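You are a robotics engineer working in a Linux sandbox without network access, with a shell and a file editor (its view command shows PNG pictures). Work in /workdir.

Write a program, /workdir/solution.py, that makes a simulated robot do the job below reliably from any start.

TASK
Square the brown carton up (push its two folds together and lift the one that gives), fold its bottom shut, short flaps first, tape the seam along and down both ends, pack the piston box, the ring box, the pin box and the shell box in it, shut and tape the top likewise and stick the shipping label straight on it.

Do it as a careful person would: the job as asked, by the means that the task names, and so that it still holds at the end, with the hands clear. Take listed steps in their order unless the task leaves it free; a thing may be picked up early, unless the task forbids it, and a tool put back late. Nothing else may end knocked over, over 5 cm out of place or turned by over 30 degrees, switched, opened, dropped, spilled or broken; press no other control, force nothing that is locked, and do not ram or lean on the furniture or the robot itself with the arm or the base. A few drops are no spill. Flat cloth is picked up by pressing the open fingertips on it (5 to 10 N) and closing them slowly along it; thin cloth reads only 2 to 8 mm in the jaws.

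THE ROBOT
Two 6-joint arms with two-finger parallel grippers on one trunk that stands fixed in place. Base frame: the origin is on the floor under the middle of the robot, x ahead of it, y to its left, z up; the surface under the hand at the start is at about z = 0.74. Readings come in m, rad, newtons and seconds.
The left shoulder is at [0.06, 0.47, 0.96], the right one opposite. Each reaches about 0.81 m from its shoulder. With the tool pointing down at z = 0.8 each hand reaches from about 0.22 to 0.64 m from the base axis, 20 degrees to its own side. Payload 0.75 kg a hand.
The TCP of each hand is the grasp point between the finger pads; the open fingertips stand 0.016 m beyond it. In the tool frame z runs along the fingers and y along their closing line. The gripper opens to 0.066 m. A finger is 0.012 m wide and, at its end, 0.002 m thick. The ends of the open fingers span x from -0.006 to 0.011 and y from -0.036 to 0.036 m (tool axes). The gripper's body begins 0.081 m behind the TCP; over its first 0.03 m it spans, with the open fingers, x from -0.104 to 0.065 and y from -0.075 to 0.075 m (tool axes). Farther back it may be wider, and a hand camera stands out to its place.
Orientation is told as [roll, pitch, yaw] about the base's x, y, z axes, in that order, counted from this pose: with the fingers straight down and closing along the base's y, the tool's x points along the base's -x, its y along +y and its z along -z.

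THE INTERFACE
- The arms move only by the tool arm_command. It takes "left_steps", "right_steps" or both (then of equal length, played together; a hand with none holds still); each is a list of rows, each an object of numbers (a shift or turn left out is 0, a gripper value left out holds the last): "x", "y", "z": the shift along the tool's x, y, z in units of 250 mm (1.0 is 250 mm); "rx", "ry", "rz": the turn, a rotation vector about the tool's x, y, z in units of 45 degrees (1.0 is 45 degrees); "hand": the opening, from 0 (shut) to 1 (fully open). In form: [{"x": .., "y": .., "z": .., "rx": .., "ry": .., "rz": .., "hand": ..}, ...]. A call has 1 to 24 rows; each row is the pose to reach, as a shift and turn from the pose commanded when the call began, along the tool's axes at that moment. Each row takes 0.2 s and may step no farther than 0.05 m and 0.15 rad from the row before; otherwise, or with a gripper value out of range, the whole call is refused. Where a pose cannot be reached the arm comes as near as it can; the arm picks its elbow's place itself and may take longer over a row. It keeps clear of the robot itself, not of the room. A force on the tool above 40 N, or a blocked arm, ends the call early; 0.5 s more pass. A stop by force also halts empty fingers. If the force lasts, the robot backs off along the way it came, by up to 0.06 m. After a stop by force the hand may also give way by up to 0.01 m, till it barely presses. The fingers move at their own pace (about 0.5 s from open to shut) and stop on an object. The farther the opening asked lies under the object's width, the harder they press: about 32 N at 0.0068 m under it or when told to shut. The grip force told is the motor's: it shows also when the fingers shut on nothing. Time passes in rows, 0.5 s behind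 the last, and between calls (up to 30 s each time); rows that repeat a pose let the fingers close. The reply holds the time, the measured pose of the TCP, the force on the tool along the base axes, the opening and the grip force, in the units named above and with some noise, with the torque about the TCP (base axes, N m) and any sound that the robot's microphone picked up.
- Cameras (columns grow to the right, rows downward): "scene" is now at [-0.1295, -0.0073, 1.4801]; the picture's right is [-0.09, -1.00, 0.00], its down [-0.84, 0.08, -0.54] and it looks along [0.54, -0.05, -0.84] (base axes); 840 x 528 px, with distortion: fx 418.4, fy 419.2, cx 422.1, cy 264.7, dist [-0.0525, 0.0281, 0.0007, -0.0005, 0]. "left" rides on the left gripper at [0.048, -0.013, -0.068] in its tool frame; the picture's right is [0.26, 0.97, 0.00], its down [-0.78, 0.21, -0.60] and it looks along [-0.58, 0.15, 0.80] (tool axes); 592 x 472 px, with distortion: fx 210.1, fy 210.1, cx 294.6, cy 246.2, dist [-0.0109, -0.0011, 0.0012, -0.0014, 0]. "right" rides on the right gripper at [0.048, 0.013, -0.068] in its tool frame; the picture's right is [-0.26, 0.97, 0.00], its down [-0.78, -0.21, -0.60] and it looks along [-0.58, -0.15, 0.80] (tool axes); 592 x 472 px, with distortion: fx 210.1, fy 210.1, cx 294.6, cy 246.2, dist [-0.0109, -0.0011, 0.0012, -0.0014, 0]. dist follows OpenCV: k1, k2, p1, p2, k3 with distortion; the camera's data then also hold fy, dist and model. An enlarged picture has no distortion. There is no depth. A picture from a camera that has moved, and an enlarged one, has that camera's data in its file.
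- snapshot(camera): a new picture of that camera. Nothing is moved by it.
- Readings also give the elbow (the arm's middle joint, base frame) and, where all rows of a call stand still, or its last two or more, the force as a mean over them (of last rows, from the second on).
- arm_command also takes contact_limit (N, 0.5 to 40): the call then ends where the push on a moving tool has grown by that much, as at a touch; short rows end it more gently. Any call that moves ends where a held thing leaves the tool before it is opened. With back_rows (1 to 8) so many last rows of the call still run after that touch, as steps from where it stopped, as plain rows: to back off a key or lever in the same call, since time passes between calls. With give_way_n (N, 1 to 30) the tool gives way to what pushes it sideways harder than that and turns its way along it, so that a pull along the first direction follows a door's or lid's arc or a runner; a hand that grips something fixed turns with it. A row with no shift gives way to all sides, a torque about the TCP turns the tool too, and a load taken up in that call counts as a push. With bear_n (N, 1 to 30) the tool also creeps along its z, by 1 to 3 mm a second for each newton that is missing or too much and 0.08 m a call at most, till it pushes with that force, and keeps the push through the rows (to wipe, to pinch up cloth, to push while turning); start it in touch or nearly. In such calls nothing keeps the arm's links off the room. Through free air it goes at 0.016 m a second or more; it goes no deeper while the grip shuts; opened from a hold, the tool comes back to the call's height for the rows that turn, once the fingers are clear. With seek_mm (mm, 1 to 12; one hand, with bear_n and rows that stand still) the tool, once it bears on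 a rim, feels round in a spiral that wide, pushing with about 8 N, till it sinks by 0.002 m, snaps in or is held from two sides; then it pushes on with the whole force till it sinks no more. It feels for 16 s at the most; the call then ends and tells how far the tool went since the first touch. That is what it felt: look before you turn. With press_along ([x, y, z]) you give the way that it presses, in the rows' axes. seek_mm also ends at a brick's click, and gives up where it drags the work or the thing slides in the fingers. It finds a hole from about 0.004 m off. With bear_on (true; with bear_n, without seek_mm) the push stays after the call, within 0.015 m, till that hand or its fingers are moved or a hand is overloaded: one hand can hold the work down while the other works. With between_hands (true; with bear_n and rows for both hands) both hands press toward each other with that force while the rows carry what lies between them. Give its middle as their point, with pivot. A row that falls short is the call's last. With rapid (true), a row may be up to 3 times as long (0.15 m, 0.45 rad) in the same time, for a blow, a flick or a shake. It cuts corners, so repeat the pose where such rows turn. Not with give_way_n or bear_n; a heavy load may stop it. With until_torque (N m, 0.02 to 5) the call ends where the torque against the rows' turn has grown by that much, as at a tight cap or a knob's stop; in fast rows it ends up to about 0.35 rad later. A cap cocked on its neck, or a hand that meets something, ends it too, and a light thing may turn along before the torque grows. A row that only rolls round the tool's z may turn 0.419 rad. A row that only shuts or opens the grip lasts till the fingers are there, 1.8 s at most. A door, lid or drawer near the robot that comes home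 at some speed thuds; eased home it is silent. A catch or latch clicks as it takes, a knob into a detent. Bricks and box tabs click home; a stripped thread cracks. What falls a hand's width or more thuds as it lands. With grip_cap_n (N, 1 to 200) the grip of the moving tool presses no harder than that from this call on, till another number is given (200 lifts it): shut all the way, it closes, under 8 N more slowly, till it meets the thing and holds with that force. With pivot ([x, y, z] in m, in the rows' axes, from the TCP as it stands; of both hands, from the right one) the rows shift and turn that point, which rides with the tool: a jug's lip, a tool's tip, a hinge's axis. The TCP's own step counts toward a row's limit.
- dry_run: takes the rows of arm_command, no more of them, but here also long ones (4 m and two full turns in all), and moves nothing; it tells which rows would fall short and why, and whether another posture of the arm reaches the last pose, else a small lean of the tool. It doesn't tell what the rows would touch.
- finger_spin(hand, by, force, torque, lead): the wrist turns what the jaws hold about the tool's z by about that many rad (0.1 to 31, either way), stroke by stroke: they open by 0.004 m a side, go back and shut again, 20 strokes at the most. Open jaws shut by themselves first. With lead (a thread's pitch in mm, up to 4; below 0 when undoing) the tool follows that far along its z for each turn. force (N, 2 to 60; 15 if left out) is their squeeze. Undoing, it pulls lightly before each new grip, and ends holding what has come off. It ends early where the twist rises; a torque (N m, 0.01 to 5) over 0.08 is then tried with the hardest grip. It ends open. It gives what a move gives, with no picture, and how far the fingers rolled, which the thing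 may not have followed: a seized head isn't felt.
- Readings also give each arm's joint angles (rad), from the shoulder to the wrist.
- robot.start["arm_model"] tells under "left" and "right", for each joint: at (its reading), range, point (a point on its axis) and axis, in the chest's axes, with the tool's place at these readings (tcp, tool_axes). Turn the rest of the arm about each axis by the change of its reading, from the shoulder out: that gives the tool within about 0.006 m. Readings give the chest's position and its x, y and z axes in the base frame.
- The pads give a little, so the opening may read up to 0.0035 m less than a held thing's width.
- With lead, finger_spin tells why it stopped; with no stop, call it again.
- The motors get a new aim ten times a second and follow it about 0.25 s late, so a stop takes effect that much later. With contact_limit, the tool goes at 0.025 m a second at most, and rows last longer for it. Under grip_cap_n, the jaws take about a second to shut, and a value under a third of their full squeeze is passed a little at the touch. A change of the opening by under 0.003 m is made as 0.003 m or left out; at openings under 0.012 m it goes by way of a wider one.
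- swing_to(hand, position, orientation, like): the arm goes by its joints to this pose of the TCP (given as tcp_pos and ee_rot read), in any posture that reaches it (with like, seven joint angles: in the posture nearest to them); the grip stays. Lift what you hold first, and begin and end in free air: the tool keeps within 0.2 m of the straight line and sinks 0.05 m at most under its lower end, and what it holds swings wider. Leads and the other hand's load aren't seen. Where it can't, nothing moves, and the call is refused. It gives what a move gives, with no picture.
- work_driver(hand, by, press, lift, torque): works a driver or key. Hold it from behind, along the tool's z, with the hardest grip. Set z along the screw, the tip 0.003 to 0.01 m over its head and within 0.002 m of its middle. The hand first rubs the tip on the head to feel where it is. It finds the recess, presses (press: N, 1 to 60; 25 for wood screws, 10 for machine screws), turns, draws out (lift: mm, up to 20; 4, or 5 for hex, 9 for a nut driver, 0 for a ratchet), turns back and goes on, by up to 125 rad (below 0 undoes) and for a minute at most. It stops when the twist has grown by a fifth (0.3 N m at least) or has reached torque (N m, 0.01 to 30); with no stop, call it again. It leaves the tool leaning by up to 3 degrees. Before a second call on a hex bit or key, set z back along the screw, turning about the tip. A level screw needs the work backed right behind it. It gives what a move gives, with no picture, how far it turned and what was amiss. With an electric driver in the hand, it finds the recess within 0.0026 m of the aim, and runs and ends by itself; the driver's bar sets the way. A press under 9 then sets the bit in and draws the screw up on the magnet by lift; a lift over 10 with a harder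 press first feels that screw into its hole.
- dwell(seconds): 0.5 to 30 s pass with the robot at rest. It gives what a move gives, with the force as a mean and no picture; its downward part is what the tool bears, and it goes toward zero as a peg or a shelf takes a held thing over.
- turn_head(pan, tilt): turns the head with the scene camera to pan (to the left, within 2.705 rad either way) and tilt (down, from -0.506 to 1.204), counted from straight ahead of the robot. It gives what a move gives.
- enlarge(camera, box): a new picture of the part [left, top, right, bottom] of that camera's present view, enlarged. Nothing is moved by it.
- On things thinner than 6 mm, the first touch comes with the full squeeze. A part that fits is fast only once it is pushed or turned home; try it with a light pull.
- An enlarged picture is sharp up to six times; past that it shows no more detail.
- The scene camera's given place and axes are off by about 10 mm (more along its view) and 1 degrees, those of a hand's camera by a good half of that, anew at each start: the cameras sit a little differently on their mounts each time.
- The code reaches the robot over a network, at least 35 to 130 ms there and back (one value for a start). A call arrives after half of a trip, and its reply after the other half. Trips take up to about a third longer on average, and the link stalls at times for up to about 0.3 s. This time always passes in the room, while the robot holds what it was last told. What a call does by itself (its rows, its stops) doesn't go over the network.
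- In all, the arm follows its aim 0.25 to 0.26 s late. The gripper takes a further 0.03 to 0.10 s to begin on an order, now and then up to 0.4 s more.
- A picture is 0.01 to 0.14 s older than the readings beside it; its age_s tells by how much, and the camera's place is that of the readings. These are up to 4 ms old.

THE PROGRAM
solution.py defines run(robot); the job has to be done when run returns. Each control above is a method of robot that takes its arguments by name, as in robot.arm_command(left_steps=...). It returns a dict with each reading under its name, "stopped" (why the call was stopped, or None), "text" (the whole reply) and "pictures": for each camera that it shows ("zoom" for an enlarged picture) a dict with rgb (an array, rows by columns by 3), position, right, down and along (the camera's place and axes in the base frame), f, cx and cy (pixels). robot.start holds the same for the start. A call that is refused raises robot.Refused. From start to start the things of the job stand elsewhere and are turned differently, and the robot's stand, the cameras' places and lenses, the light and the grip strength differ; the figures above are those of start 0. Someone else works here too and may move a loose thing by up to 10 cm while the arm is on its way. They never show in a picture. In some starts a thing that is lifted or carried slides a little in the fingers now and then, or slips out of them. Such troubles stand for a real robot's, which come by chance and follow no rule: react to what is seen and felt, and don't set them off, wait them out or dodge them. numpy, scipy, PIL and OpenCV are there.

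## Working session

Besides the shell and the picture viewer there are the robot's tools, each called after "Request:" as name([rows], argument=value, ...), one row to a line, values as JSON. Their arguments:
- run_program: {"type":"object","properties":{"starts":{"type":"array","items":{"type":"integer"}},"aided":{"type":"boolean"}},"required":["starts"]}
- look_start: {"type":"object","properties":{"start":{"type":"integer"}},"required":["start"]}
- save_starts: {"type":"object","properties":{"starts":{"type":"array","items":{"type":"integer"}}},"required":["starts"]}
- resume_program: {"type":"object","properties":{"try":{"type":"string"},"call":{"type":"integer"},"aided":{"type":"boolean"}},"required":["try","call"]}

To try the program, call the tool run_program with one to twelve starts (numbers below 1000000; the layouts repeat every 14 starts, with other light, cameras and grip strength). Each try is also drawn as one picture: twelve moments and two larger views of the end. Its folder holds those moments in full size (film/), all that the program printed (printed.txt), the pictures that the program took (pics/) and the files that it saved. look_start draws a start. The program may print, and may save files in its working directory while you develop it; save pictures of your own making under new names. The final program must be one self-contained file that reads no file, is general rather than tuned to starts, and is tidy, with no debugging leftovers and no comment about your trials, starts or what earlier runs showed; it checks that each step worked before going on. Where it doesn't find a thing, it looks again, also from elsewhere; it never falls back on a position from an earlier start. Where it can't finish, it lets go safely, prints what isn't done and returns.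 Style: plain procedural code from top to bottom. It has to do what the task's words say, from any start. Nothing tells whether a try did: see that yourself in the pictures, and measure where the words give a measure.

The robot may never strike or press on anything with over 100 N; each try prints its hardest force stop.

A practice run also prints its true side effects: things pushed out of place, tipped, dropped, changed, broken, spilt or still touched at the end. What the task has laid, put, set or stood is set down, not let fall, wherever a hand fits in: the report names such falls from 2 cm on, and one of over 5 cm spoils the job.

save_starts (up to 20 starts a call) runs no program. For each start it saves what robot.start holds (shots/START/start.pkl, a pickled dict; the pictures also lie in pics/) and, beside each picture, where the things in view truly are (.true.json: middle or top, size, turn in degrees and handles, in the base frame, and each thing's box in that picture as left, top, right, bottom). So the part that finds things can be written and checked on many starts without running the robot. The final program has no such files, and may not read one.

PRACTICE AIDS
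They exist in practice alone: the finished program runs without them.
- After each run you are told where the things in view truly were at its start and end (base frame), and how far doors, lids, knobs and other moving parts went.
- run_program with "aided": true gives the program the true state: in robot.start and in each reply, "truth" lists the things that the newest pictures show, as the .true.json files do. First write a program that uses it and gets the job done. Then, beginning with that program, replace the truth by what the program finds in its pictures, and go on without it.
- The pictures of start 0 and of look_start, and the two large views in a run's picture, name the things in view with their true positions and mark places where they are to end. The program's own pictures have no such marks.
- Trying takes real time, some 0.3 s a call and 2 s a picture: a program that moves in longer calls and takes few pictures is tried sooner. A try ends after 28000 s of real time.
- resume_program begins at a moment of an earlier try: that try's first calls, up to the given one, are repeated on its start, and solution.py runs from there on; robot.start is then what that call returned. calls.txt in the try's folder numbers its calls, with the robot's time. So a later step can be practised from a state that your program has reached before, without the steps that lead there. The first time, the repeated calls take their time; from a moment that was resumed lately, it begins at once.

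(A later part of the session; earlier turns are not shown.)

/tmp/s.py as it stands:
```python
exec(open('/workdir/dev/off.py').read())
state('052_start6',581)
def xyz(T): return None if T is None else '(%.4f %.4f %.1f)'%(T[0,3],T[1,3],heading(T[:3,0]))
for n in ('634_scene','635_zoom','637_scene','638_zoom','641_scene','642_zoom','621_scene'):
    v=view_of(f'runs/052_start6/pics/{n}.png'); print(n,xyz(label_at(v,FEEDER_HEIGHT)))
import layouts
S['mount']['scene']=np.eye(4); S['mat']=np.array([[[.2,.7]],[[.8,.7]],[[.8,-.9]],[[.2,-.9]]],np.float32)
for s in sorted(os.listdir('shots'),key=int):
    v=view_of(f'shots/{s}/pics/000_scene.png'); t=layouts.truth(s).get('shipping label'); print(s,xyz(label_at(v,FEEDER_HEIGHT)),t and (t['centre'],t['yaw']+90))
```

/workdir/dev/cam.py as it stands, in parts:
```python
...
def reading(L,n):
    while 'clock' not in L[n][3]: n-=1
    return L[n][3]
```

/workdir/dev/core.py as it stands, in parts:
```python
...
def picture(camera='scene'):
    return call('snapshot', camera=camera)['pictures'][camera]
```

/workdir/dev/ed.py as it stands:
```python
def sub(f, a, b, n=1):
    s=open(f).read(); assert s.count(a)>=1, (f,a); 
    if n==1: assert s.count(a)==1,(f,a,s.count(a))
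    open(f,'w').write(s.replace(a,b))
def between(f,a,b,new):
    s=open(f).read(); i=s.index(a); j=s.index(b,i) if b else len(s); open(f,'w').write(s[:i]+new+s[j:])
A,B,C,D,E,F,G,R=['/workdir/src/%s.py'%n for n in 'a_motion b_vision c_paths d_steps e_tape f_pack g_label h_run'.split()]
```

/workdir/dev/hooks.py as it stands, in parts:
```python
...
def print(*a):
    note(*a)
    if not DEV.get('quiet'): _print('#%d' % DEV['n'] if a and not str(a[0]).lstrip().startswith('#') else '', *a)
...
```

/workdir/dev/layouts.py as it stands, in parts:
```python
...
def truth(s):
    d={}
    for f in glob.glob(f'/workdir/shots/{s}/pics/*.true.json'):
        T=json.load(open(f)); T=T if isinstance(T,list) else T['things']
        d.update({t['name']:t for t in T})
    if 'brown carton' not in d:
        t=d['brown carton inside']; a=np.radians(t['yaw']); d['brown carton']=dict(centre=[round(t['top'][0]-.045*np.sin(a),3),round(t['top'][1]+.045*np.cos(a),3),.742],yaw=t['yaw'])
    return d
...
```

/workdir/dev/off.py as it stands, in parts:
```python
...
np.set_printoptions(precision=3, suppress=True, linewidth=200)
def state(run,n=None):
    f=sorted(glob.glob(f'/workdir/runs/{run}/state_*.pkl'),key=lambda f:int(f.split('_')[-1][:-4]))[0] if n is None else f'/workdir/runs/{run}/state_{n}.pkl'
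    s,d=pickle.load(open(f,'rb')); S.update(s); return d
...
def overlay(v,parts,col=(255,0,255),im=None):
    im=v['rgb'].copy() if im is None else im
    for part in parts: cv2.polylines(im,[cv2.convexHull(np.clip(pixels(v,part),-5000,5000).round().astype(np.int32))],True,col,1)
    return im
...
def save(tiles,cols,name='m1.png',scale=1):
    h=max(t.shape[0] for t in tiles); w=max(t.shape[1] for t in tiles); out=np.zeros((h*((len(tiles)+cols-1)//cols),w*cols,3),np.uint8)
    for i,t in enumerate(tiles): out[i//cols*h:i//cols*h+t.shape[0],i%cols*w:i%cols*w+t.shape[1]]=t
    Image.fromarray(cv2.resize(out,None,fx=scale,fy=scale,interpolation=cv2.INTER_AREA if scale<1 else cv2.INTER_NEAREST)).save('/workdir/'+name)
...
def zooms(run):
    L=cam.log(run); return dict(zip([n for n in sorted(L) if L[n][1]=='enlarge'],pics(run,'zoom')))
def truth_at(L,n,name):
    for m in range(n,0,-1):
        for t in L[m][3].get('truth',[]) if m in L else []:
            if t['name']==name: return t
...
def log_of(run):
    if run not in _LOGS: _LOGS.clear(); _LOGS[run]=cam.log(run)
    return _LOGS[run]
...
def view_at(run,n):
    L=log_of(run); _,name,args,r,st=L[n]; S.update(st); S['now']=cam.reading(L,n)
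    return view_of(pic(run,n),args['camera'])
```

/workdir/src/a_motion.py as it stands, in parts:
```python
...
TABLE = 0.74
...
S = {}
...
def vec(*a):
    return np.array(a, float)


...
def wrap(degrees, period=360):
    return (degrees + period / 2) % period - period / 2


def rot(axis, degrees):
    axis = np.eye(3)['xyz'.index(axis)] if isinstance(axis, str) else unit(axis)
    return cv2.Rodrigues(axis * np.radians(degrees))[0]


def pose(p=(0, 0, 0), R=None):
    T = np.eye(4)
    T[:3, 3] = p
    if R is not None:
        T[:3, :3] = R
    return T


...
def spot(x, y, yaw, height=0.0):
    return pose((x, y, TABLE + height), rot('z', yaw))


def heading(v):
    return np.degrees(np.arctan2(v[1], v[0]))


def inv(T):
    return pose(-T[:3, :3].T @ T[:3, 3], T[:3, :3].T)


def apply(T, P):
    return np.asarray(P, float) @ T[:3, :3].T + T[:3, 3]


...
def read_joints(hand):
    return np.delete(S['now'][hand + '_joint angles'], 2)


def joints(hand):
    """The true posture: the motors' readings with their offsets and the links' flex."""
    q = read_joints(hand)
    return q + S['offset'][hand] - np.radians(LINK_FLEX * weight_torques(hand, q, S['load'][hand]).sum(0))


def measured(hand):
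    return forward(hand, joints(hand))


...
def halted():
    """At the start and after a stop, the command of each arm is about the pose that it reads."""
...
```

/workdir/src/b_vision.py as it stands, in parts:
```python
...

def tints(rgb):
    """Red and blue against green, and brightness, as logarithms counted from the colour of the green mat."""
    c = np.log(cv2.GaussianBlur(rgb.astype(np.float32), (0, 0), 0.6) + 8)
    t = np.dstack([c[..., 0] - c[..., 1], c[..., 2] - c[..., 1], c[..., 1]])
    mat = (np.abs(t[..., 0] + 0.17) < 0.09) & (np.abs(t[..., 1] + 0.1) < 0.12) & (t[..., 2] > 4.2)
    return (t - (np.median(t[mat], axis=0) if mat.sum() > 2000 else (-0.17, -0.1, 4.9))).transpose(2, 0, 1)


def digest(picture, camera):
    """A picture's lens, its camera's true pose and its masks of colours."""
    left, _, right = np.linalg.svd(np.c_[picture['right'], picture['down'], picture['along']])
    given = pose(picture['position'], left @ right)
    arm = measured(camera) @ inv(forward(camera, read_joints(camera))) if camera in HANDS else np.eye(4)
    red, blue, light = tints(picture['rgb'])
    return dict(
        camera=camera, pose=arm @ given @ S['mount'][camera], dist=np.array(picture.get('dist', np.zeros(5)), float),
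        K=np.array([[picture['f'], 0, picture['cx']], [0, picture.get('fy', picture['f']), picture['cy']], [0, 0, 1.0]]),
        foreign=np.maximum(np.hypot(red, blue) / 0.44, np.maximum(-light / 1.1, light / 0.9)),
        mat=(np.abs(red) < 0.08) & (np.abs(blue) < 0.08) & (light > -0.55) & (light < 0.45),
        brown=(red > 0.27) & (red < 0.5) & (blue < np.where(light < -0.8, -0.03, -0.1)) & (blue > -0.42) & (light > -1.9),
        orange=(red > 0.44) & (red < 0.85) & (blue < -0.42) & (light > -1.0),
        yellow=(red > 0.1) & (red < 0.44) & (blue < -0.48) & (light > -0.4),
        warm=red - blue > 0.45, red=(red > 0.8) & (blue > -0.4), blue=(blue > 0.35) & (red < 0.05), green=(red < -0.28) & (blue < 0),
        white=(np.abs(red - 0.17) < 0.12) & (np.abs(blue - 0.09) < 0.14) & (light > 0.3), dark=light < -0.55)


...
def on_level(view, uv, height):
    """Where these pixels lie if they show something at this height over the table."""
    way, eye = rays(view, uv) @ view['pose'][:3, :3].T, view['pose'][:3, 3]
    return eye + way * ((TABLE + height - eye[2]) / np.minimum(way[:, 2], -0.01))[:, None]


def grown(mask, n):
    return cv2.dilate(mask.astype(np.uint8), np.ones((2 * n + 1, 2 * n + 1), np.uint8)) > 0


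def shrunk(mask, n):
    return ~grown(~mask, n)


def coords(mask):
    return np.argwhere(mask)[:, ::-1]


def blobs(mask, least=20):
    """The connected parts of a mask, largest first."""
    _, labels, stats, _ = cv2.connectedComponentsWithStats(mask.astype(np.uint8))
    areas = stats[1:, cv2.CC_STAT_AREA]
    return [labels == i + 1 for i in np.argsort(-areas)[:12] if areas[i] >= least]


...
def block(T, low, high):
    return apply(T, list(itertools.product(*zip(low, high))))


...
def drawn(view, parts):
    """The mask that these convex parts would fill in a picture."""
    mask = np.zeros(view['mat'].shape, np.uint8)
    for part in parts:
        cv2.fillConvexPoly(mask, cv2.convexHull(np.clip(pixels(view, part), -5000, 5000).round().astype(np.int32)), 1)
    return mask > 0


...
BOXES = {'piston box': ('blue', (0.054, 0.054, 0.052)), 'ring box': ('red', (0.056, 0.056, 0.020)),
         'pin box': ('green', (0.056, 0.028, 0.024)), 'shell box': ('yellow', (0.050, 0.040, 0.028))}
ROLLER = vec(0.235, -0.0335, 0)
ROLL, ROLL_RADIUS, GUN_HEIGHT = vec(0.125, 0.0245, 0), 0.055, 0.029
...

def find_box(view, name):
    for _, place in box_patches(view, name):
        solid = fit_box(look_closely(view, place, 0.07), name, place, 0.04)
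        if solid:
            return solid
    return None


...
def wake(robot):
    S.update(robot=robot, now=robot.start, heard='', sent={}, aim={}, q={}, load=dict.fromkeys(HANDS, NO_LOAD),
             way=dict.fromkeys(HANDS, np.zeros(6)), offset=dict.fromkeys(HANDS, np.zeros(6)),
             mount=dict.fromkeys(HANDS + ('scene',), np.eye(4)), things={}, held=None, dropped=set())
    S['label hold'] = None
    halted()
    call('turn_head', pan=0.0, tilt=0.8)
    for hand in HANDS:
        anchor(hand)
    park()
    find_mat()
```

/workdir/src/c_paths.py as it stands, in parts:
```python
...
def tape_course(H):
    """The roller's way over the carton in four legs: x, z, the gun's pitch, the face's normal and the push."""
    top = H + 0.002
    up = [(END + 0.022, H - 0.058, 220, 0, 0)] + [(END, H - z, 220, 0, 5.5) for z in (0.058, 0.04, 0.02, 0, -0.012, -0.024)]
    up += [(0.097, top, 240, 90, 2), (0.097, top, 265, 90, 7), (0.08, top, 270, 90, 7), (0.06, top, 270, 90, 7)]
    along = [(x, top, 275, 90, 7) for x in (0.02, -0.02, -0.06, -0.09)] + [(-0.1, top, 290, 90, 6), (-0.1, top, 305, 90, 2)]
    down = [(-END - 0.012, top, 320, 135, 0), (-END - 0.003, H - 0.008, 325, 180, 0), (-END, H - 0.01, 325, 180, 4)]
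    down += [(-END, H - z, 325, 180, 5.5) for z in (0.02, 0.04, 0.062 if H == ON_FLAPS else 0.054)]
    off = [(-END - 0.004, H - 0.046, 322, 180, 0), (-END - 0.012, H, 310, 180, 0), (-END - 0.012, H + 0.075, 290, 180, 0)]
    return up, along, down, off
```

View /workdir/m1.png

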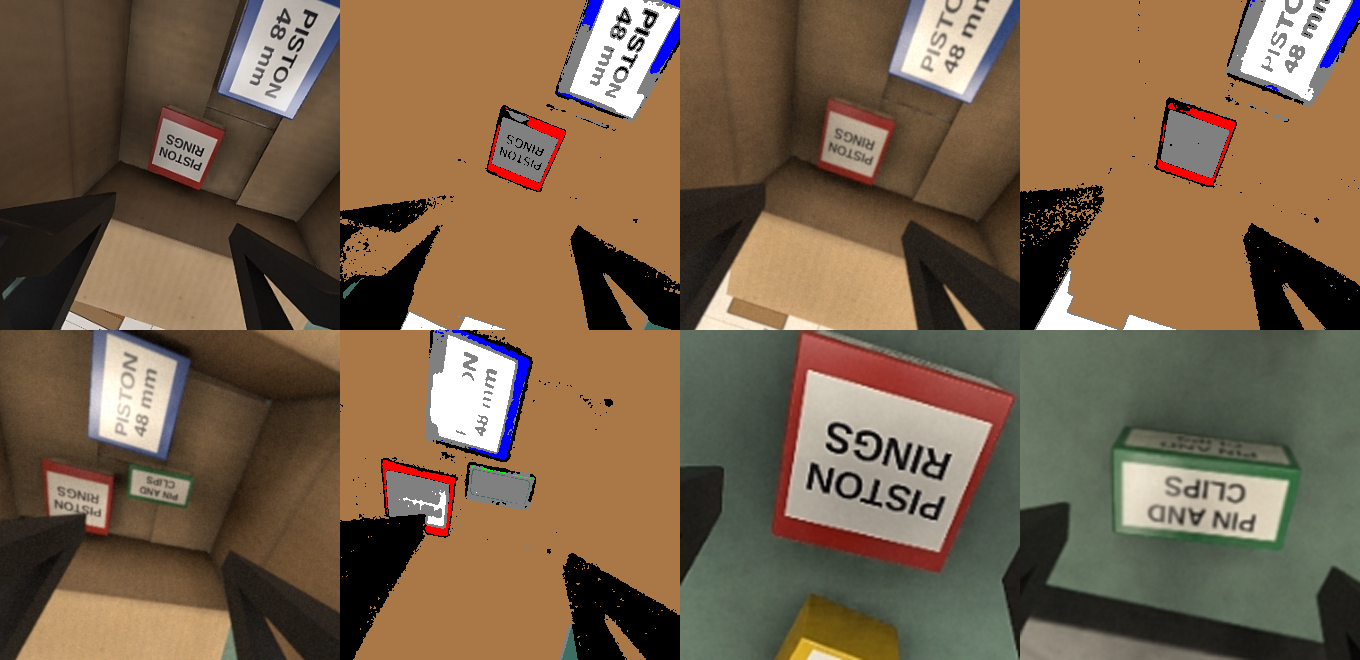

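```bash
cd /workdir && cat > /tmp/e.py <<'E'
exec(open('/workdir/dev/ed.py').read())
sub(B,'''def tints(rgb):
    """Red and blue against green, and brightness, as logarithms counted from the colour of the green mat."""''','''def tints(rgb, camera):
    """Red and blue against green, and brightness, as logarithms counted from the colour of the green mat."""''')
sub(B,'''    return (t - (np.median(t[mat], axis=0) if mat.sum() > 2000 else (-0.17, -0.1, 4.9))).transpose(2, 0, 1)
''','''    if mat.mean() > 0.03:
        S['mat tint'][camera] = np.median(t[mat], axis=0)
    return (t - S['mat tint'].get(camera, (-0.17, -0.1, 4.9))).transpose(2, 0, 1)
''')
sub(B,"red, blue, light = tints(picture['rgb'])","red, blue, light = tints(picture['rgb'], camera)")
sub(B,"        foreign=np.maximum(","        light=light, foreign=np.maximum(")
sub(B,"    S['label hold'] = None\n    halted()","    S.update({'label hold': None, 'mat tint': {}})\n    halted()")
sub(B,'''def find_box(view, name):''','''def box_from_above(view, solid):
    """The pose of a box that is about where the solid is, from the label on its top; None if that isn't there."""
    B, half = solid
    face = drawn(view, [block(B, half * (-1, -1, 1), half)])
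    if not (face & view['white']).any():
        return None
    bright = view['white'] & (view['light'] > np.percentile(view['light'][face & view['white']], 80) - 0.3)
    label = max(blobs(grown(bright, 2) & grown(face, 25)), key=lambda patch: (patch & face).sum()) & bright
    centre, size, angle = cv2.minAreaRect(on_level(view, coords(label), 2 * half[2])[:, :2].astype(np.float32))
    turn = wrap(angle - heading(B[:3, 0]), 180)
    share = (size if abs(turn) < 45 else size[::-1]) / (2 * half[:2])
    S['share'] = share
    if share.min() < 0.65 or share.max() > 1.05:
        return None
    return pose((*centre, B[2, 3]), rot('z', wrap(turn, 90)) @ B[:3, :3])


def find_box(view, name):''')
E
python3 /tmp/e.py; sed -i "s/^def state(run,n=None):/S['mat tint']={}\ndef state(run,n=None):/" dev/off.py; cat > dev/handboxes.py <<'E'
"""hand views of boxes: label refit against the truth"""
exec(open('/workdir/dev/off.py').read())
rng=np.random.default_rng(0); tiles=[]; errs=[]
for run in sys.argv[1:]:
    state(run); L=log_of(run); out=[]
    for n in sorted(L):
        _,nm,args,r,st=L[n]
        if nm!='snapshot' or args['camera']=='scene' or n<66: continue
        S.update(st); S['now']=cam.reading(L,n); M=measured(args['camera'])
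        for name in BOXES:
            t=next((t for t in r.get('truth',[]) if t['name']==name),None)
            if t is None or t['centre'][2]>TABLE+BOXES[name][1][2]/2+0.002: continue
            d=apply(inv(M),t['centre'])
            if np.hypot(d[0],d[1])>0.03 or d[2]>0.14: continue
            half=np.array(BOXES[name][1])/2; v=view_at(run,n)
            Bx=spot(*(np.array(t['centre'][:2])+rng.normal(0,0.004,2)),t['yaw']+rng.normal(0,4),half[2]); S['share']=np.zeros(2)
            T=box_from_above(v,(Bx,half))
            if T is None: out.append('%d %s NONE %s'%(n,name[:4],S['share'])); tiles.append(overlay(v,[block(Bx,-half,half)])[50:350,150:450])
            else:
                e=(T[:2,3]-t['centre'][:2])*1000; a=wrap(heading(T[:3,0])-t['yaw'],90); errs.append((*e,a,*S['share'])); out.append('%s %.0f,%.0f/%.0f'%(name[:3],*e,a))
    print(run,' | '.join(out))
errs=np.array(errs); print(len(errs),errs.mean(0),errs.std(0),errs.min(0),errs.max(0))
if tiles: save(tiles[:12],4)
E
python3 dev/handboxes.py 057_start{0,1,2,3,4,5,7,8} 056_start6
```

```text
057_start0 pin 0,-1/-0 | pin 0,-1/-0 | she 0,1/0 | she 1,0/0 | pis 1,0/-0 | pis 1,0/-1 | rin 1,0/0 | rin 1,0/0 | pis -1,-0/-0 | pis -1,-0/0 | rin -1,1/-0 | rin -1,1/-0 | pin 0,-1/-0 | pin 0,-1/-1 | she -0,0/-0 | she -0,0/-1
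057_start1 pin -5,1/1 | pin -4,1/1 | rin -5,0/-0 | rin 0,10/0 | rin -6,0/1 | rin -4,1/1 | she -6,1/0 | she -5,1/0
057_start2 she -3,4/1 | she -1,5/1 | she -1,4/1 | rin -6,8/1 | rin -6,8/1 | pis -2,9/1 | pis -2,8/2 | pis -9,7/1 | pis -9,7/1 | rin -7,8/2 | rin -7,8/2 | pin -4,11/2 | pin -4,11/2 | pin -6,6/1 | pin -6,6/1 | she -8,6/1
057_start3 pin -1,5/-0 | pin -1,5/0 | pis -1,7/0 | pis -1,7/1 | she -0,8/1 | she 0,7/1 | rin -2,5/1 | rin -1,5/1 | pis -4,7/0 | pis -3,8/1 | rin -1,8/1 | rin -1,8/1 | pin -2,5/1 | pin -7,4/0 | pin -2,6/1 | pin -3,6/-0 | pin -2,6/0 | pin -2,6/1
057_start4 pin 1,1/-1 | pin 1,1/-1 | she -0,1/-1 | she 0,1/-0 | pis -1,2/-0 | pis -0,2/-0 | rin 1,3/-0 | rin -1,1/-0 | rin -1,1/-0 | pin -1,2/-0 | pin 7,2/-0 | pin -1,1/-0 | pin -1,1/-0 | she -0,2/0 | she -0,2/-1
057_start5 pin 6,0/0 | 95 pin  NONE [0.203 0.698] | she 5,1/0 | she 6,1/-0 | rin 6,1/-0 | rin 6,1/-0 | pis 6,1/-0 | pis 6,0/-1 | pis 6,0/-0 | pis 5,1/0 | pis 5,1/0 | rin 5,1/-0 | rin 5,0/-0 | pin 6,2/0 | pin 6,1/2 | pin 6,2/-0 | pin 6,1/2
057_start7 pin 4,-2/1 | pin 4,-2/0 | pis 3,-1/0 | pis 3,-1/0 | she 1,-3/-1 | she 2,-3/-1 | pis 4,-2/-1 | pis 4,-2/-1 | rin 2,-4/-1 | rin 3,-4/-0 | pin 6,-1/1 | pin 6,-1/-0 | pin 7,-2/0
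057_start8 she -4,-4/-0 | she -4,-4/-1 | rin -6,-3/-0 | rin -6,-3/-0 | pin -6,-4/-1 | pin -6,-4/-1
056_start6 rin -0,-2/0 | rin -1,-2/0 | she -1,-2/-1 | she -1,-2/-0 | pis -1,-3/-1 | pis -0,-3/-1 | rin -1,-2/0 | rin -0,-2/0 | pin -1,-3/-1 | pin -1,-3/-1 | pin 0,-1/-0 | pin -0,-1/-0 | she 0,-2/0 | she 0,-1/-0 | she 0,-1/-1
123 [-0.376  1.613  0.137  0.874  0.715] [3.777 3.708 0.698 0.015 0.019] [-9.146 -4.494 -1.24   0.838  0.676] [ 7.192 10.883  1.871  0.924  0.772]
```

View /workdir/m1.png

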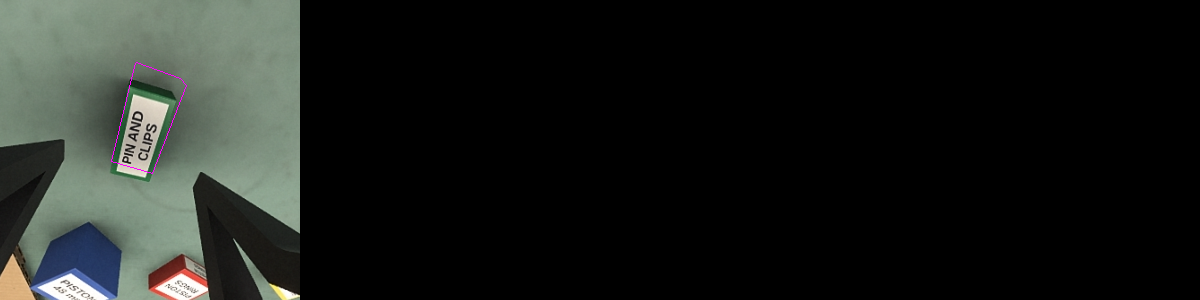

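```bash
cd /workdir && cat > /tmp/q.py <<'E'
exec(open('/workdir/dev/off.py').read())
run='057_start4'; state(run); L=log_of(run); tiles=[]
ns=[n for n in sorted(L) if 545<n<700 and L[n][1] in('snapshot','enlarge')]
print([(n,L[n][1][0],L[n][2]['camera'][0]) for n in ns if n<565 or 612<n<626 or n>676])
E
python3 /tmp/q.py; grep -A22 "shut_and_tape" runs/057_start4/notes.txt | tail -24 | cut -c1-170
```

```text
[(549, 's', 's'), (550, 'e', 's'), (557, 's', 's'), (558, 'e', 's'), (559, 's', 's'), (560, 'e', 's'), (561, 's', 's'), (562, 'e', 's'), (563, 's', 's'), (564, 'e', 's'), (613, 's', 's'), (614, 'e', 's'), (621, 's', 's'), (622, 'e', 's'), (623, 's', 's'), (624, 'e', 's'), (625, 's', 's'), (677, 's', 's'), (678, 'e', 's'), (685, 's', 's'), (686, 'e', 's'), (687, 's', 's'), (688, 'e', 's'), (689, 's', 's'), (690, 'e', 's'), (691, 's', 's'), (692, 'e', 's'), (693, 's', 's'), (694, 'e', 's'), (695, 'e', 's'), (696, 's', 's'), (697, 'e', 's'), (698, 's', 's'), (699, 'e', 's')]
--
MARK 479 shut_and_tape  t=756
  #536 roll: heard: rip, rip
  #537 roll: heard: rip
#537 leg roller [ 60  -6 118] believed [ 63  -2 118] phi 269 side -1 twist 0 droop 53 [0.422, -0.097, 0.792] -48.0
  #539 roll: heard: rip, rip, snap, rip
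#540 leg roller [-104   -5  117] believed [-103   -2  117] phi 303 side -1 twist -1 droop 53 [0.422, -0.096, 0.792] -48.0
  #541 roll: heard: rip, rip, snap, rip
#541 leg roller [-118   -5   51] believed [-105    0   68] phi 324 side -1 twist 1 droop 53 [0.422, -0.096, 0.792] -48.0
  #542 roll: heard: snap
shut and tape: the tape does not run all along the seam and down both ends
  #600 roll: heard: rip, rip
#601 leg roller [ 60  -7 116] believed [ 63  -5 114] phi 269 side -1 twist 1 droop 51 [0.422, -0.096, 0.792] -48.0
  #603 roll: heard: snap, rip
#604 leg roller [-105   -3  117] believed [-103   -1  117] phi 303 side -0 twist -1 droop 51 [0.422, -0.096, 0.792] -48.0
  #605 roll: heard: rip, rip, snap, rip
#605 leg roller [-117    2   50] believed [-106    1   65] phi 324 side 1 twist 1 droop 51 [0.422, -0.096, 0.792] -48.0
  #606 roll: heard: snap
shut and tape: the tape does not run all along the seam and down both ends
  #664 roll: heard: rip, rip
#665 leg roller [ 59  -9 117] believed [ 62  -6 114] phi 269 side -1 twist 1 droop 51 [0.422, -0.096, 0.792] -48.0
  #667 roll: heard: snap, rip, snap
#668 leg roller [-103   -4  119] believed [-103   -2  118] phi 303 side -1 twist -1 droop 51 [0.422, -0.096, 0.792] -48.0
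  #669 roll: heard: rip, rip, snap, rip
```

```bash
cd /workdir && cat > /tmp/q.py <<'E'
exec(open('/workdir/dev/off.py').read())
run='057_start4'; state(run); L=log_of(run); tiles=[]
last=[n for n in sorted(L) if L[n][1]=='enlarge' and 735<n<765]; print(last)
for n in (560,624,688,[n for n in sorted(L) if L[n][1]=='enlarge'][-1]):
    v=view_at(run,n); print(v['rgb'].shape); tiles.append(cv2.resize(v['rgb'],(640,480),interpolation=cv2.INTER_AREA))
save(tiles,2)
E
python3 /tmp/q.py && echo ok; for s in 0 2 3 4 5 7; do echo == $s; grep -E "heard|leg roller" runs/057_start$s/notes.txt | sed -E 's/believed.*droop ([0-9]+).*/d\1/; s/roll: heard://; s/leg roller//; s/  +/ /g' | tr '\n' ' '; echo; done
```

```text
[742, 750, 752, 761, 762, 764]
(526, 840, 3)
(526, 840, 3)
(526, 840, 3)
(526, 840, 3)
ok
== 0
 #366 rip, rip  #367 rip #367 [ 58 2 190] d51  #369 rip, rip, rip, rip #370 [-105 3 190] d51  #371 rip, rip #371 [-122 3 117] d51  #372 snap  #618 rip, rip  #619 rip, rip #619 [ 54 -4 116] d51  #621 rip, rip, rip, rip #622 [-109 -2 116] d50  #623 rip, rip, snap, rip #623 [-120 0 51] d51  #624 snap 
== 2
 #270 rip, rip  #271 rip, rip #271 [ 60 -14 190] d50  #273 rip, rip, rip, rip #274 [-105 -6 190] d50  #275 rip, rip #275 [-120 -5 116] d50  #276 snap  #545 rip, rip  #546 rip #546 [ 59 -14 118] d51  #548 rip, rip, rip #549 [-106 -6 116] d51  #550 rip, rip #550 [-118 -7 58] d50  #551 snap 
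== 3
 #314 rip, rip  #315 rip, rip #315 [ 60 -6 189] d53  #317 rip, rip, rip, rip #318 [-107 -4 188] d52  #319 rip #319 [-117 -3 116] d52  #320 snap 
== 4
 #237 rip, rip  #238 rip #238 [ 60 -4 190] d51  #240 rip, rip, rip, rip #241 [-104 -3 190] d50  #242 rip, rip #242 [-118 -5 111] d49  #243 snap  #536 rip, rip  #537 rip #537 [ 60 -6 118] d53  #539 rip, rip, snap, rip #540 [-104 -5 117] d53  #541 rip, rip, snap, rip #541 [-118 -5 51] d53  #542 snap  #600 rip, rip #601 [ 60 -7 116] d51  #603 snap, rip #604 [-105 -3 117] d51  #605 rip, rip, snap, rip #605 [-117 2 50] d51  #606 snap  #664 rip, rip #665 [ 59 -9 117] d51  #667 snap, rip, snap #668 [-103 -4 119] d51  #669 rip, rip, snap, rip #669 [-119 -2 51] d51  #670 snap  #728 rip, rip #729 [ 59 -8 117] d51  #731 snap, rip, snap, rip, rip #732 [-104 -4 117] d51  #733 rip, rip, snap, rip #733 [-118 -3 50] d51  #734 snap 
== 5
 #314 rip, rip  #315 rip #315 [ 56 -4 190] d54  #317 rip, rip, rip, rip #318 [-107 -5 190] d53  #319 rip, rip #319 [-124 -3 117] d53  #320 snap 
== 7
 #276 rip, rip  #277 rip, rip, rip #277 [ 53 -1 189] d54  #279 rip, rip, rip, rip #280 [-110 -1 188] d53  #281 rip #281 [-122 0 111] d53  #282 snap 
```

View /workdir/m1.png

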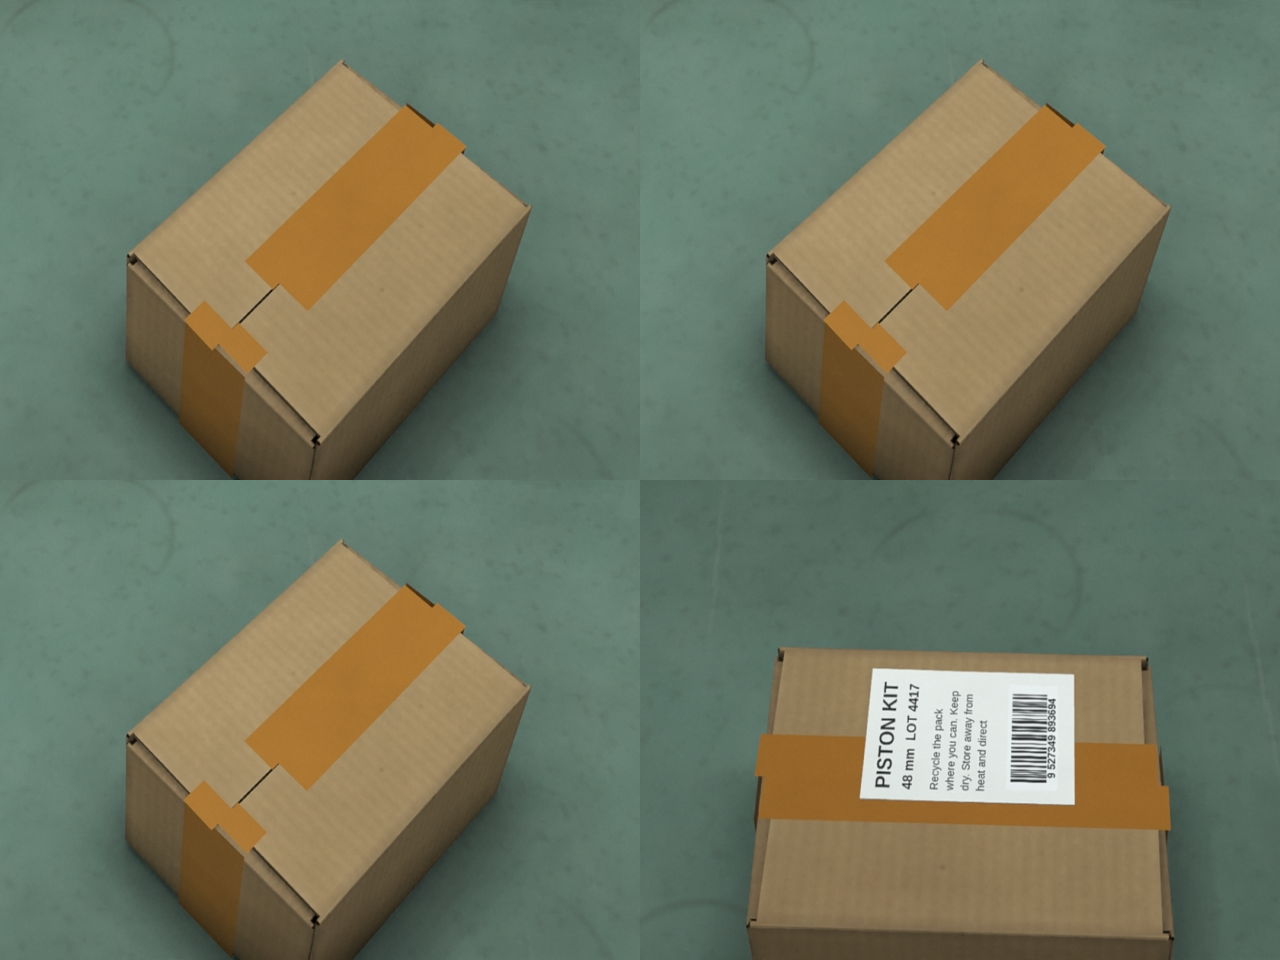

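```bash
cd /workdir && cat > /tmp/q.py <<'E'
exec(open('/workdir/dev/off.py').read())
tiles=[]
for run,a in (('057_start2',551),('057_start0',624),('057_start3',320)):
    state(run); L=log_of(run)
    ns=[n for n in sorted(L) if n>a and L[n][1]=='snapshot' and L[n][2]['camera']!='scene'][:2]
    for n in ns: tiles.append(view_at(run,n)['rgb'][0:330,110:490])
save(tiles,4)
for run,ns in (('057_start4',(237,238,240,241,537,539,540,601,603,604)),('057_start0',(367,369,619,621,622)),('057_start2',(546,548,549))):
    L=log_of(run)
    for n in ns:
        _,nm,args,r,st=L[n]; S.update(st); S['now']=r
        print(run[-1],n,'q',np.round(read_joints('right'),2),'lag',np.round(np.degrees(S['q']['right']-joints('right')),1),'d',np.round((S['aim']['right'][:3,3]-measured('right')[:3,3])*1000),'F',r['right_wrist_force'])
E
python3 /tmp/q.py && echo ok
```

```text
4 237 q [ 0.    0.43  1.24  0.88  1.47 -0.65] lag [ 31.  -29.5  23.  -40.9 -29.2  16.7] d [-117.  106.   49.] F [7.1, -0.5, -3.1]
4 238 q [ 0.54 -0.1   1.63  0.16  0.96 -0.35] lag [-0.   1.   0.5  0.2  0.2 -0.5] d [  1.   1. -12.] F [5.2, 1.1, 3.2]
4 240 q [ 1.1  -0.11  1.63 -0.33  0.97  0.31] lag [ 25.9  16.7 -11.7 -34.2  20.5  17.8] d [-83.  75. -21.] F [-1.1, -3.5, -0.4]
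4 241 q [ 1.55  0.18  1.42 -0.93  1.33  0.62] lag [ 0.   0.4  0.3 -0.   0.1  0.3] d [-0.  0. -5.] F [0.7, -4.6, -3.6]
4 537 q [ 0.57 -0.07  1.8   0.11  0.78 -0.28] lag [-0.   0.9  0.5  0.4  0.1 -0.6] d [ -1.   0. -11.] F [3.5, 2.9, 2.4]
4 539 q [ 1.17 -0.    1.73 -0.5   0.89  0.53] lag [ 20.1  18.4 -16.2 -24.5  23.   12.5] d [-68.  71. -20.] F [0.2, -4.2, -3.0]
4 540 q [ 1.52  0.32  1.44 -0.92  1.3   0.75] lag [-0.   0.1  0.4 -0.2 -0.3  0.1] d [ 1. -0. -2.] F [0.3, -6.2, -5.2]
4 601 q [ 0.56 -0.08  1.85  0.15  0.71 -0.32] lag [ 0.2  0.6  0.4 -0.1 -0.1  0.1] d [-1.  1. -8.] F [5.1, 1.8, 0.5]
4 603 q [ 1.17 -0.01  1.77 -0.53  0.82  0.56] lag [ 20.2  18.1 -15.8 -24.8  23.9  13. ] d [-68.  71. -19.] F [-0.7, -4.2, -0.5]
4 604 q [ 1.52  0.3   1.49 -0.96  1.23  0.79] lag [ 0.   0.3  0.2 -0.2  0.2  0.1] d [ 0. -1. -3.] F [0.1, -4.6, -5.1]
0 367 q [ 0.49 -0.07  1.58  0.22  0.98 -0.37] lag [ 0.2  0.9  0.4 -0.2  0.4  0.1] d [  0.   1. -11.] F [4.7, 1.0, 3.5]
0 369 q [ 1.02 -0.06  1.57 -0.27  1.01  0.28] lag [ 25.   17.3 -13.  -33.6  20.7  15.6] d [-79.  82. -22.] F [-1.8, -5.0, -1.6]
0 619 q [ 0.5  -0.02  1.77  0.25  0.75 -0.38] lag [ 0.3  0.7  0.4 -0.6  0.2  0.4] d [-1.  0. -9.] F [5.6, 1.1, 2.4]
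0 621 q [ 1.09  0.03  1.7  -0.44  0.84  0.49] lag [ 19.8  17.5 -15.4 -25.7  23.4  12.9] d [-66.  73. -21.] F [-1.6, -4.1, 0.4]
0 622 q [ 1.43  0.33  1.43 -0.88  1.25  0.72] lag [-0.   0.3  0.2 -0.3 -0.1 -0.2] d [ 1. -0. -3.] F [-1.5, -6.3, -5.7]
2 546 q [ 0.48 -0.03  1.77  0.26  0.78 -0.31] lag [ 0.4  1.1  0.1 -0.5  0.4  0.3] d [ -1.   2. -10.] F [5.0, 1.5, 1.1]
2 548 q [ 1.07  0.03  1.7  -0.43  0.89  0.55] lag [ 19.8  17.4 -15.1 -25.1  23.2  12.4] d [-67.  72. -21.] F [-1.8, -4.2, 0.4]
2 549 q [ 1.42  0.33  1.43 -0.87  1.29  0.77] lag [-0.   0.2  0.1 -0.   0.2 -0.2] d [ 1. -1. -2.] F [-0.4, -5.8, -5.4]
ok
```

View /workdir/m1.png

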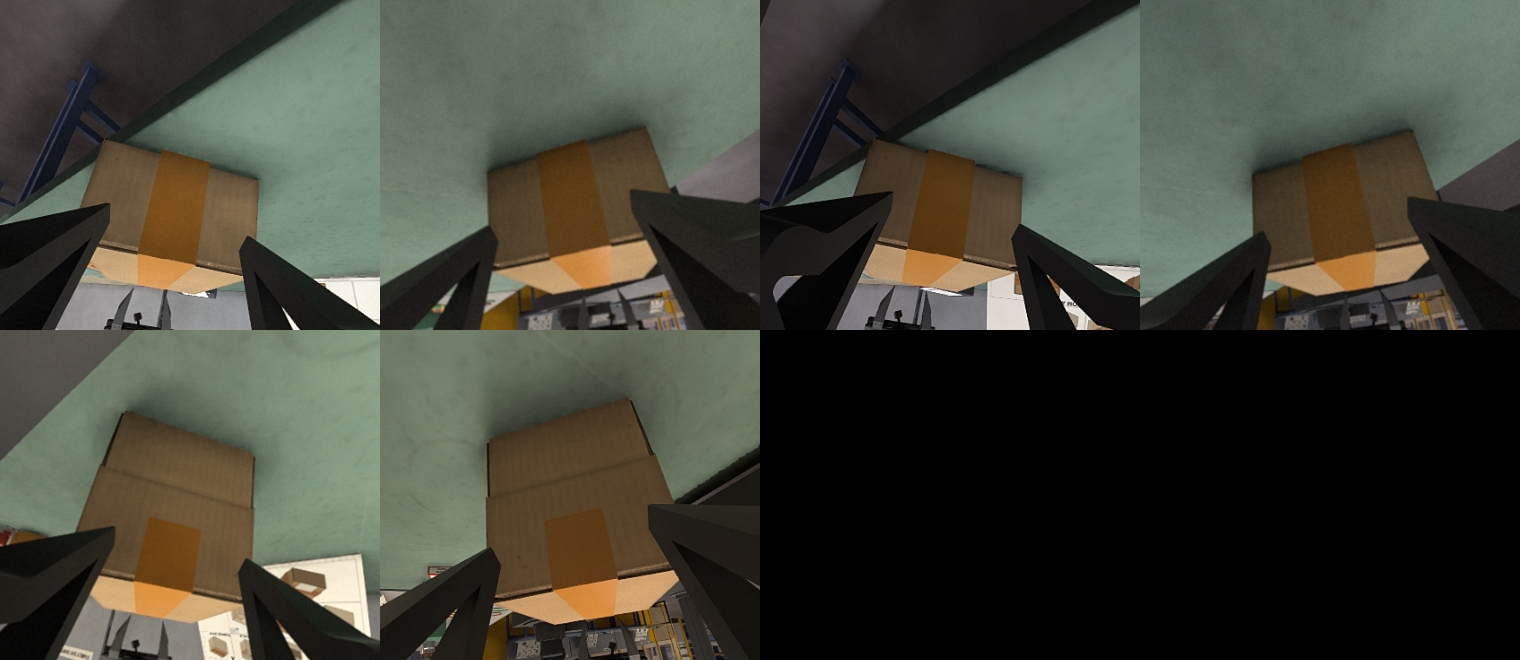

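```bash
cd /workdir && cat > /tmp/e.py <<'E'
exec(open('/workdir/dev/ed.py').read())
sub(C,"(0.097, top, 265, 90, 7), (0.08, top, 270, 90, 7), (0.06, top, 270, 90, 7)]","(0.097, top, 265, 90, 9), (0.08, top, 270, 90, 11), (0.06, top, 270, 90, 11)]")
sub(C,"[(x, top, 275, 90, 7) for x in (0.02, -0.02, -0.06, -0.09)] + [(-0.1, top, 290, 90, 6),","[(x, top, 275, 90, 12) for x in (0.03, -0.02, -0.06, -0.09)] + [(-0.1, top, 290, 90, 8),")
sub(C,"else 0.054)","else 0.052)")
sub(B,"80) - 0.3)","80) - 0.5)")
sub(B,"""    share = (size if abs(turn) < 45 else size[::-1]) / (2 * half[:2])
    S['share'] = share
    if share.min() < 0.65 or share.max() > 1.05:
""","""    share = np.sort((size if abs(turn) < 45 else size[::-1]) / (2 * half[:2]))
    if np.abs(share - BOX_LABEL).max() > 0.09:
""")
sub(B,"ROLLER = vec(","BOX_LABEL = (0.72, 0.88)\nROLLER = vec(")
sub(B,"green=(red < -0.28) & (blue < 0)","green=(red < -0.16) & (blue < 0.05)")
E
python3 /tmp/e.py; python3 dev/handboxes.py 057_start{0,1,2,3,4,5,7,8} 056_start6 | grep -oE "[0-9]+ [a-z ]+NONE|^[0-9]+ \[.*"; cat > /tmp/q.py <<'E'
exec(open('/workdir/dev/off.py').read())
for run in ('057_start0','057_start2','057_start3','057_start4','057_start5','057_start7','056_start6'):
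    state(run); L=log_of(run)
    for n in sorted(L):
        _,nm,args,r,st=L[n]
        if nm!='snapshot' or args['camera']!='left' or n<300: continue
        t=truth_at(L,n,'brown carton inside'); S.update(st); S['now']=cam.reading(L,n); M=measured('left')
        if np.linalg.norm(M[:2,3]-t['top' if 'top' in t else 'centre'][:2])>0.09: continue
        view_at(run,[m for m in L if L[m][1]=='snapshot' and L[m][2]['camera']=='left' and m<n][-1])
        v=view_at(run,n); Cc=spot(*t['top' if 'top' in t else 'centre'][:2],t['yaw'])
        inner=drawn(v,[block(Cc,(-0.09,-0.065,0.03),(0.09,0.065,0.031))])&drawn(v,[block(Cc,(-0.1,-0.07,0.1),(0.1,0.07,0.101))])
        ins=[k[:3] for k in BOXES if np.linalg.norm(np.subtract(truth_at(L,n,k)['centre'],Cc[:3,3])[:2])<0.1]
        print(run[-1],n,'z%.2f'%M[2,3],ins,{k[:3]:int((shrunk(v[c],1)&inner).sum()) for k,(c,_) in BOXES.items()},{k[:3]:int((v[c]&inner).sum()) for k,(c,_) in BOXES.items()}.values())
E
python3 /tmp/q.py
```

```text
95 pin  NONE
123 [-0.375  1.613  0.134  0.     0.   ] [3.777 3.708 0.7   0.    0.   ] [-9.146 -4.494 -1.24   0.     0.   ] [ 7.192 10.883  1.871  0.     0.   ]
0 470 z0.92 ['pis'] {'pis': 638, 'rin': 0, 'pin': 0, 'she': 0} dict_values([998, 0, 0, 0])
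0 497 z0.90 ['pis', 'rin'] {'pis': 707, 'rin': 553, 'pin': 0, 'she': 0} dict_values([1050, 994, 0, 0])
0 503 z0.99 ['pis', 'rin'] {'pis': 86, 'rin': 181, 'pin': 0, 'she': 0} dict_values([283, 546, 0, 0])
0 528 z0.90 ['pis', 'rin', 'pin'] {'pis': 292, 'rin': 531, 'pin': 37, 'she': 0} dict_values([551, 991, 328, 0])
0 556 z0.91 ['pis', 'rin', 'pin', 'she'] {'pis': 201, 'rin': 764, 'pin': 178, 'she': 257} dict_values([426, 1295, 503, 599])
2 375 z0.92 ['pis'] {'pis': 664, 'rin': 0, 'pin': 0, 'she': 0} dict_values([1029, 0, 0, 0])
2 401 z0.90 ['pis', 'rin'] {'pis': 706, 'rin': 739, 'pin': 0, 'she': 0} dict_values([1114, 1304, 0, 0])
2 457 z0.90 ['pis', 'rin', 'pin'] {'pis': 379, 'rin': 792, 'pin': 24, 'she': 0} dict_values([688, 1317, 308, 0])
2 485 z0.90 ['pis', 'rin', 'pin', 'she'] {'pis': 327, 'rin': 1145, 'pin': 192, 'she': 342} dict_values([635, 1744, 508, 719])
3 422 z0.92 ['pis'] {'pis': 391, 'rin': 0, 'pin': 0, 'she': 0} dict_values([651, 0, 0, 0])
3 451 z0.90 ['pis', 'rin'] {'pis': 648, 'rin': 668, 'pin': 0, 'she': 0} dict_values([884, 1240, 0, 0])
4 340 z0.92 ['pis'] {'pis': 705, 'rin': 0, 'pin': 0, 'she': 0} dict_values([1118, 0, 0, 0])
4 410 z0.90 ['pis', 'rin'] {'pis': 681, 'rin': 654, 'pin': 0, 'she': 0} dict_values([1075, 1172, 0, 0])
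4 452 z0.90 ['pis', 'rin', 'pin'] {'pis': 525, 'rin': 458, 'pin': 38, 'she': 0} dict_values([846, 895, 398, 0])
4 477 z0.90 ['pis', 'rin', 'pin', 'she'] {'pis': 307, 'rin': 696, 'pin': 182, 'she': 388} dict_values([435, 1292, 492, 751])
5 419 z0.92 ['pis'] {'pis': 714, 'rin': 0, 'pin': 0, 'she': 0} dict_values([1122, 0, 0, 0])
5 448 z0.90 ['pis', 'rin'] {'pis': 765, 'rin': 741, 'pin': 0, 'she': 0} dict_values([1091, 1295, 0, 0])
7 379 z0.92 ['pis'] {'pis': 630, 'rin': 0, 'pin': 0, 'she': 0} dict_values([1018, 0, 0, 0])
7 419 z0.90 ['pis', 'rin'] {'pis': 677, 'rin': 556, 'pin': 0, 'she': 0} dict_values([948, 966, 0, 0])
7 425 z0.99 ['pis', 'rin'] {'pis': 89, 'rin': 305, 'pin': 0, 'she': 0} dict_values([246, 632, 0, 0])
7 458 z0.90 ['pis', 'rin', 'pin'] {'pis': 453, 'rin': 503, 'pin': 14, 'she': 0} dict_values([771, 912, 243, 0])
7 464 z0.99 ['pis', 'rin', 'pin'] {'pis': 34, 'rin': 192, 'pin': 0, 'she': 0} dict_values([96, 456, 23, 0])
7 484 z0.99 ['pis', 'rin', 'pin'] {'pis': 42, 'rin': 191, 'pin': 1, 'she': 0} dict_values([124, 455, 28, 0])
6 343 z0.92 ['pis'] {'pis': 662, 'rin': 0, 'pin': 0, 'she': 0} dict_values([1056, 0, 0, 0])
6 370 z0.90 ['pis', 'rin'] {'pis': 624, 'rin': 885, 'pin': 0, 'she': 0} dict_values([945, 1485, 0, 0])
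6 421 z0.90 ['pis', 'rin', 'pin'] {'pis': 535, 'rin': 918, 'pin': 58, 'she': 0} dict_values([852, 1345, 451, 0])
6 459 z0.90 ['pis', 'rin', 'pin', 'she'] {'pis': 209, 'rin': 1423, 'pin': 130, 'she': 696} dict_values([425, 2167, 415, 1235])
```

```bash
cd /workdir && cat > /tmp/e.py <<'E'
exec(open('/workdir/dev/ed.py').read())
sub(B,"""    return dict(
        camera=camera,""","""    pale = (np.abs(red - 0.17) < 0.12) & (np.abs(blue - 0.09) < 0.14) & (light > -0.2)
    return dict(
        camera=camera,""")
sub(B,"white=(np.abs(red - 0.17) < 0.12) & (np.abs(blue - 0.09) < 0.14) & (light > 0.3), dark","pale=pale, white=pale & (light > 0.3), dark")
sub(B,"""    if not (face & view['white']).any():
        return None
    bright = view['white'] & (view['light'] > np.percentile(view['light'][face & view['white']], 80) - 0.5)
""","""    if not (face & view['pale']).any():
        return None
    bright = view['pale'] & (view['light'] > np.percentile(view['light'][face & view['pale']], 80) - 0.45)
""")
E
python3 /tmp/e.py; python3 dev/handboxes.py 057_start{0,1,2,3,4,5,7,8} 056_start6 | grep -oE "[0-9]+ [a-z ]+NONE|^[0-9]+ \[.*"
```

```text
124 [-0.305  1.604  0.126  0.     0.   ] [3.807 3.703 0.694 0.    0.   ] [-9.214 -4.494 -1.24   0.     0.   ] [ 7.169 10.981  1.871  0.     0.   ]
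```

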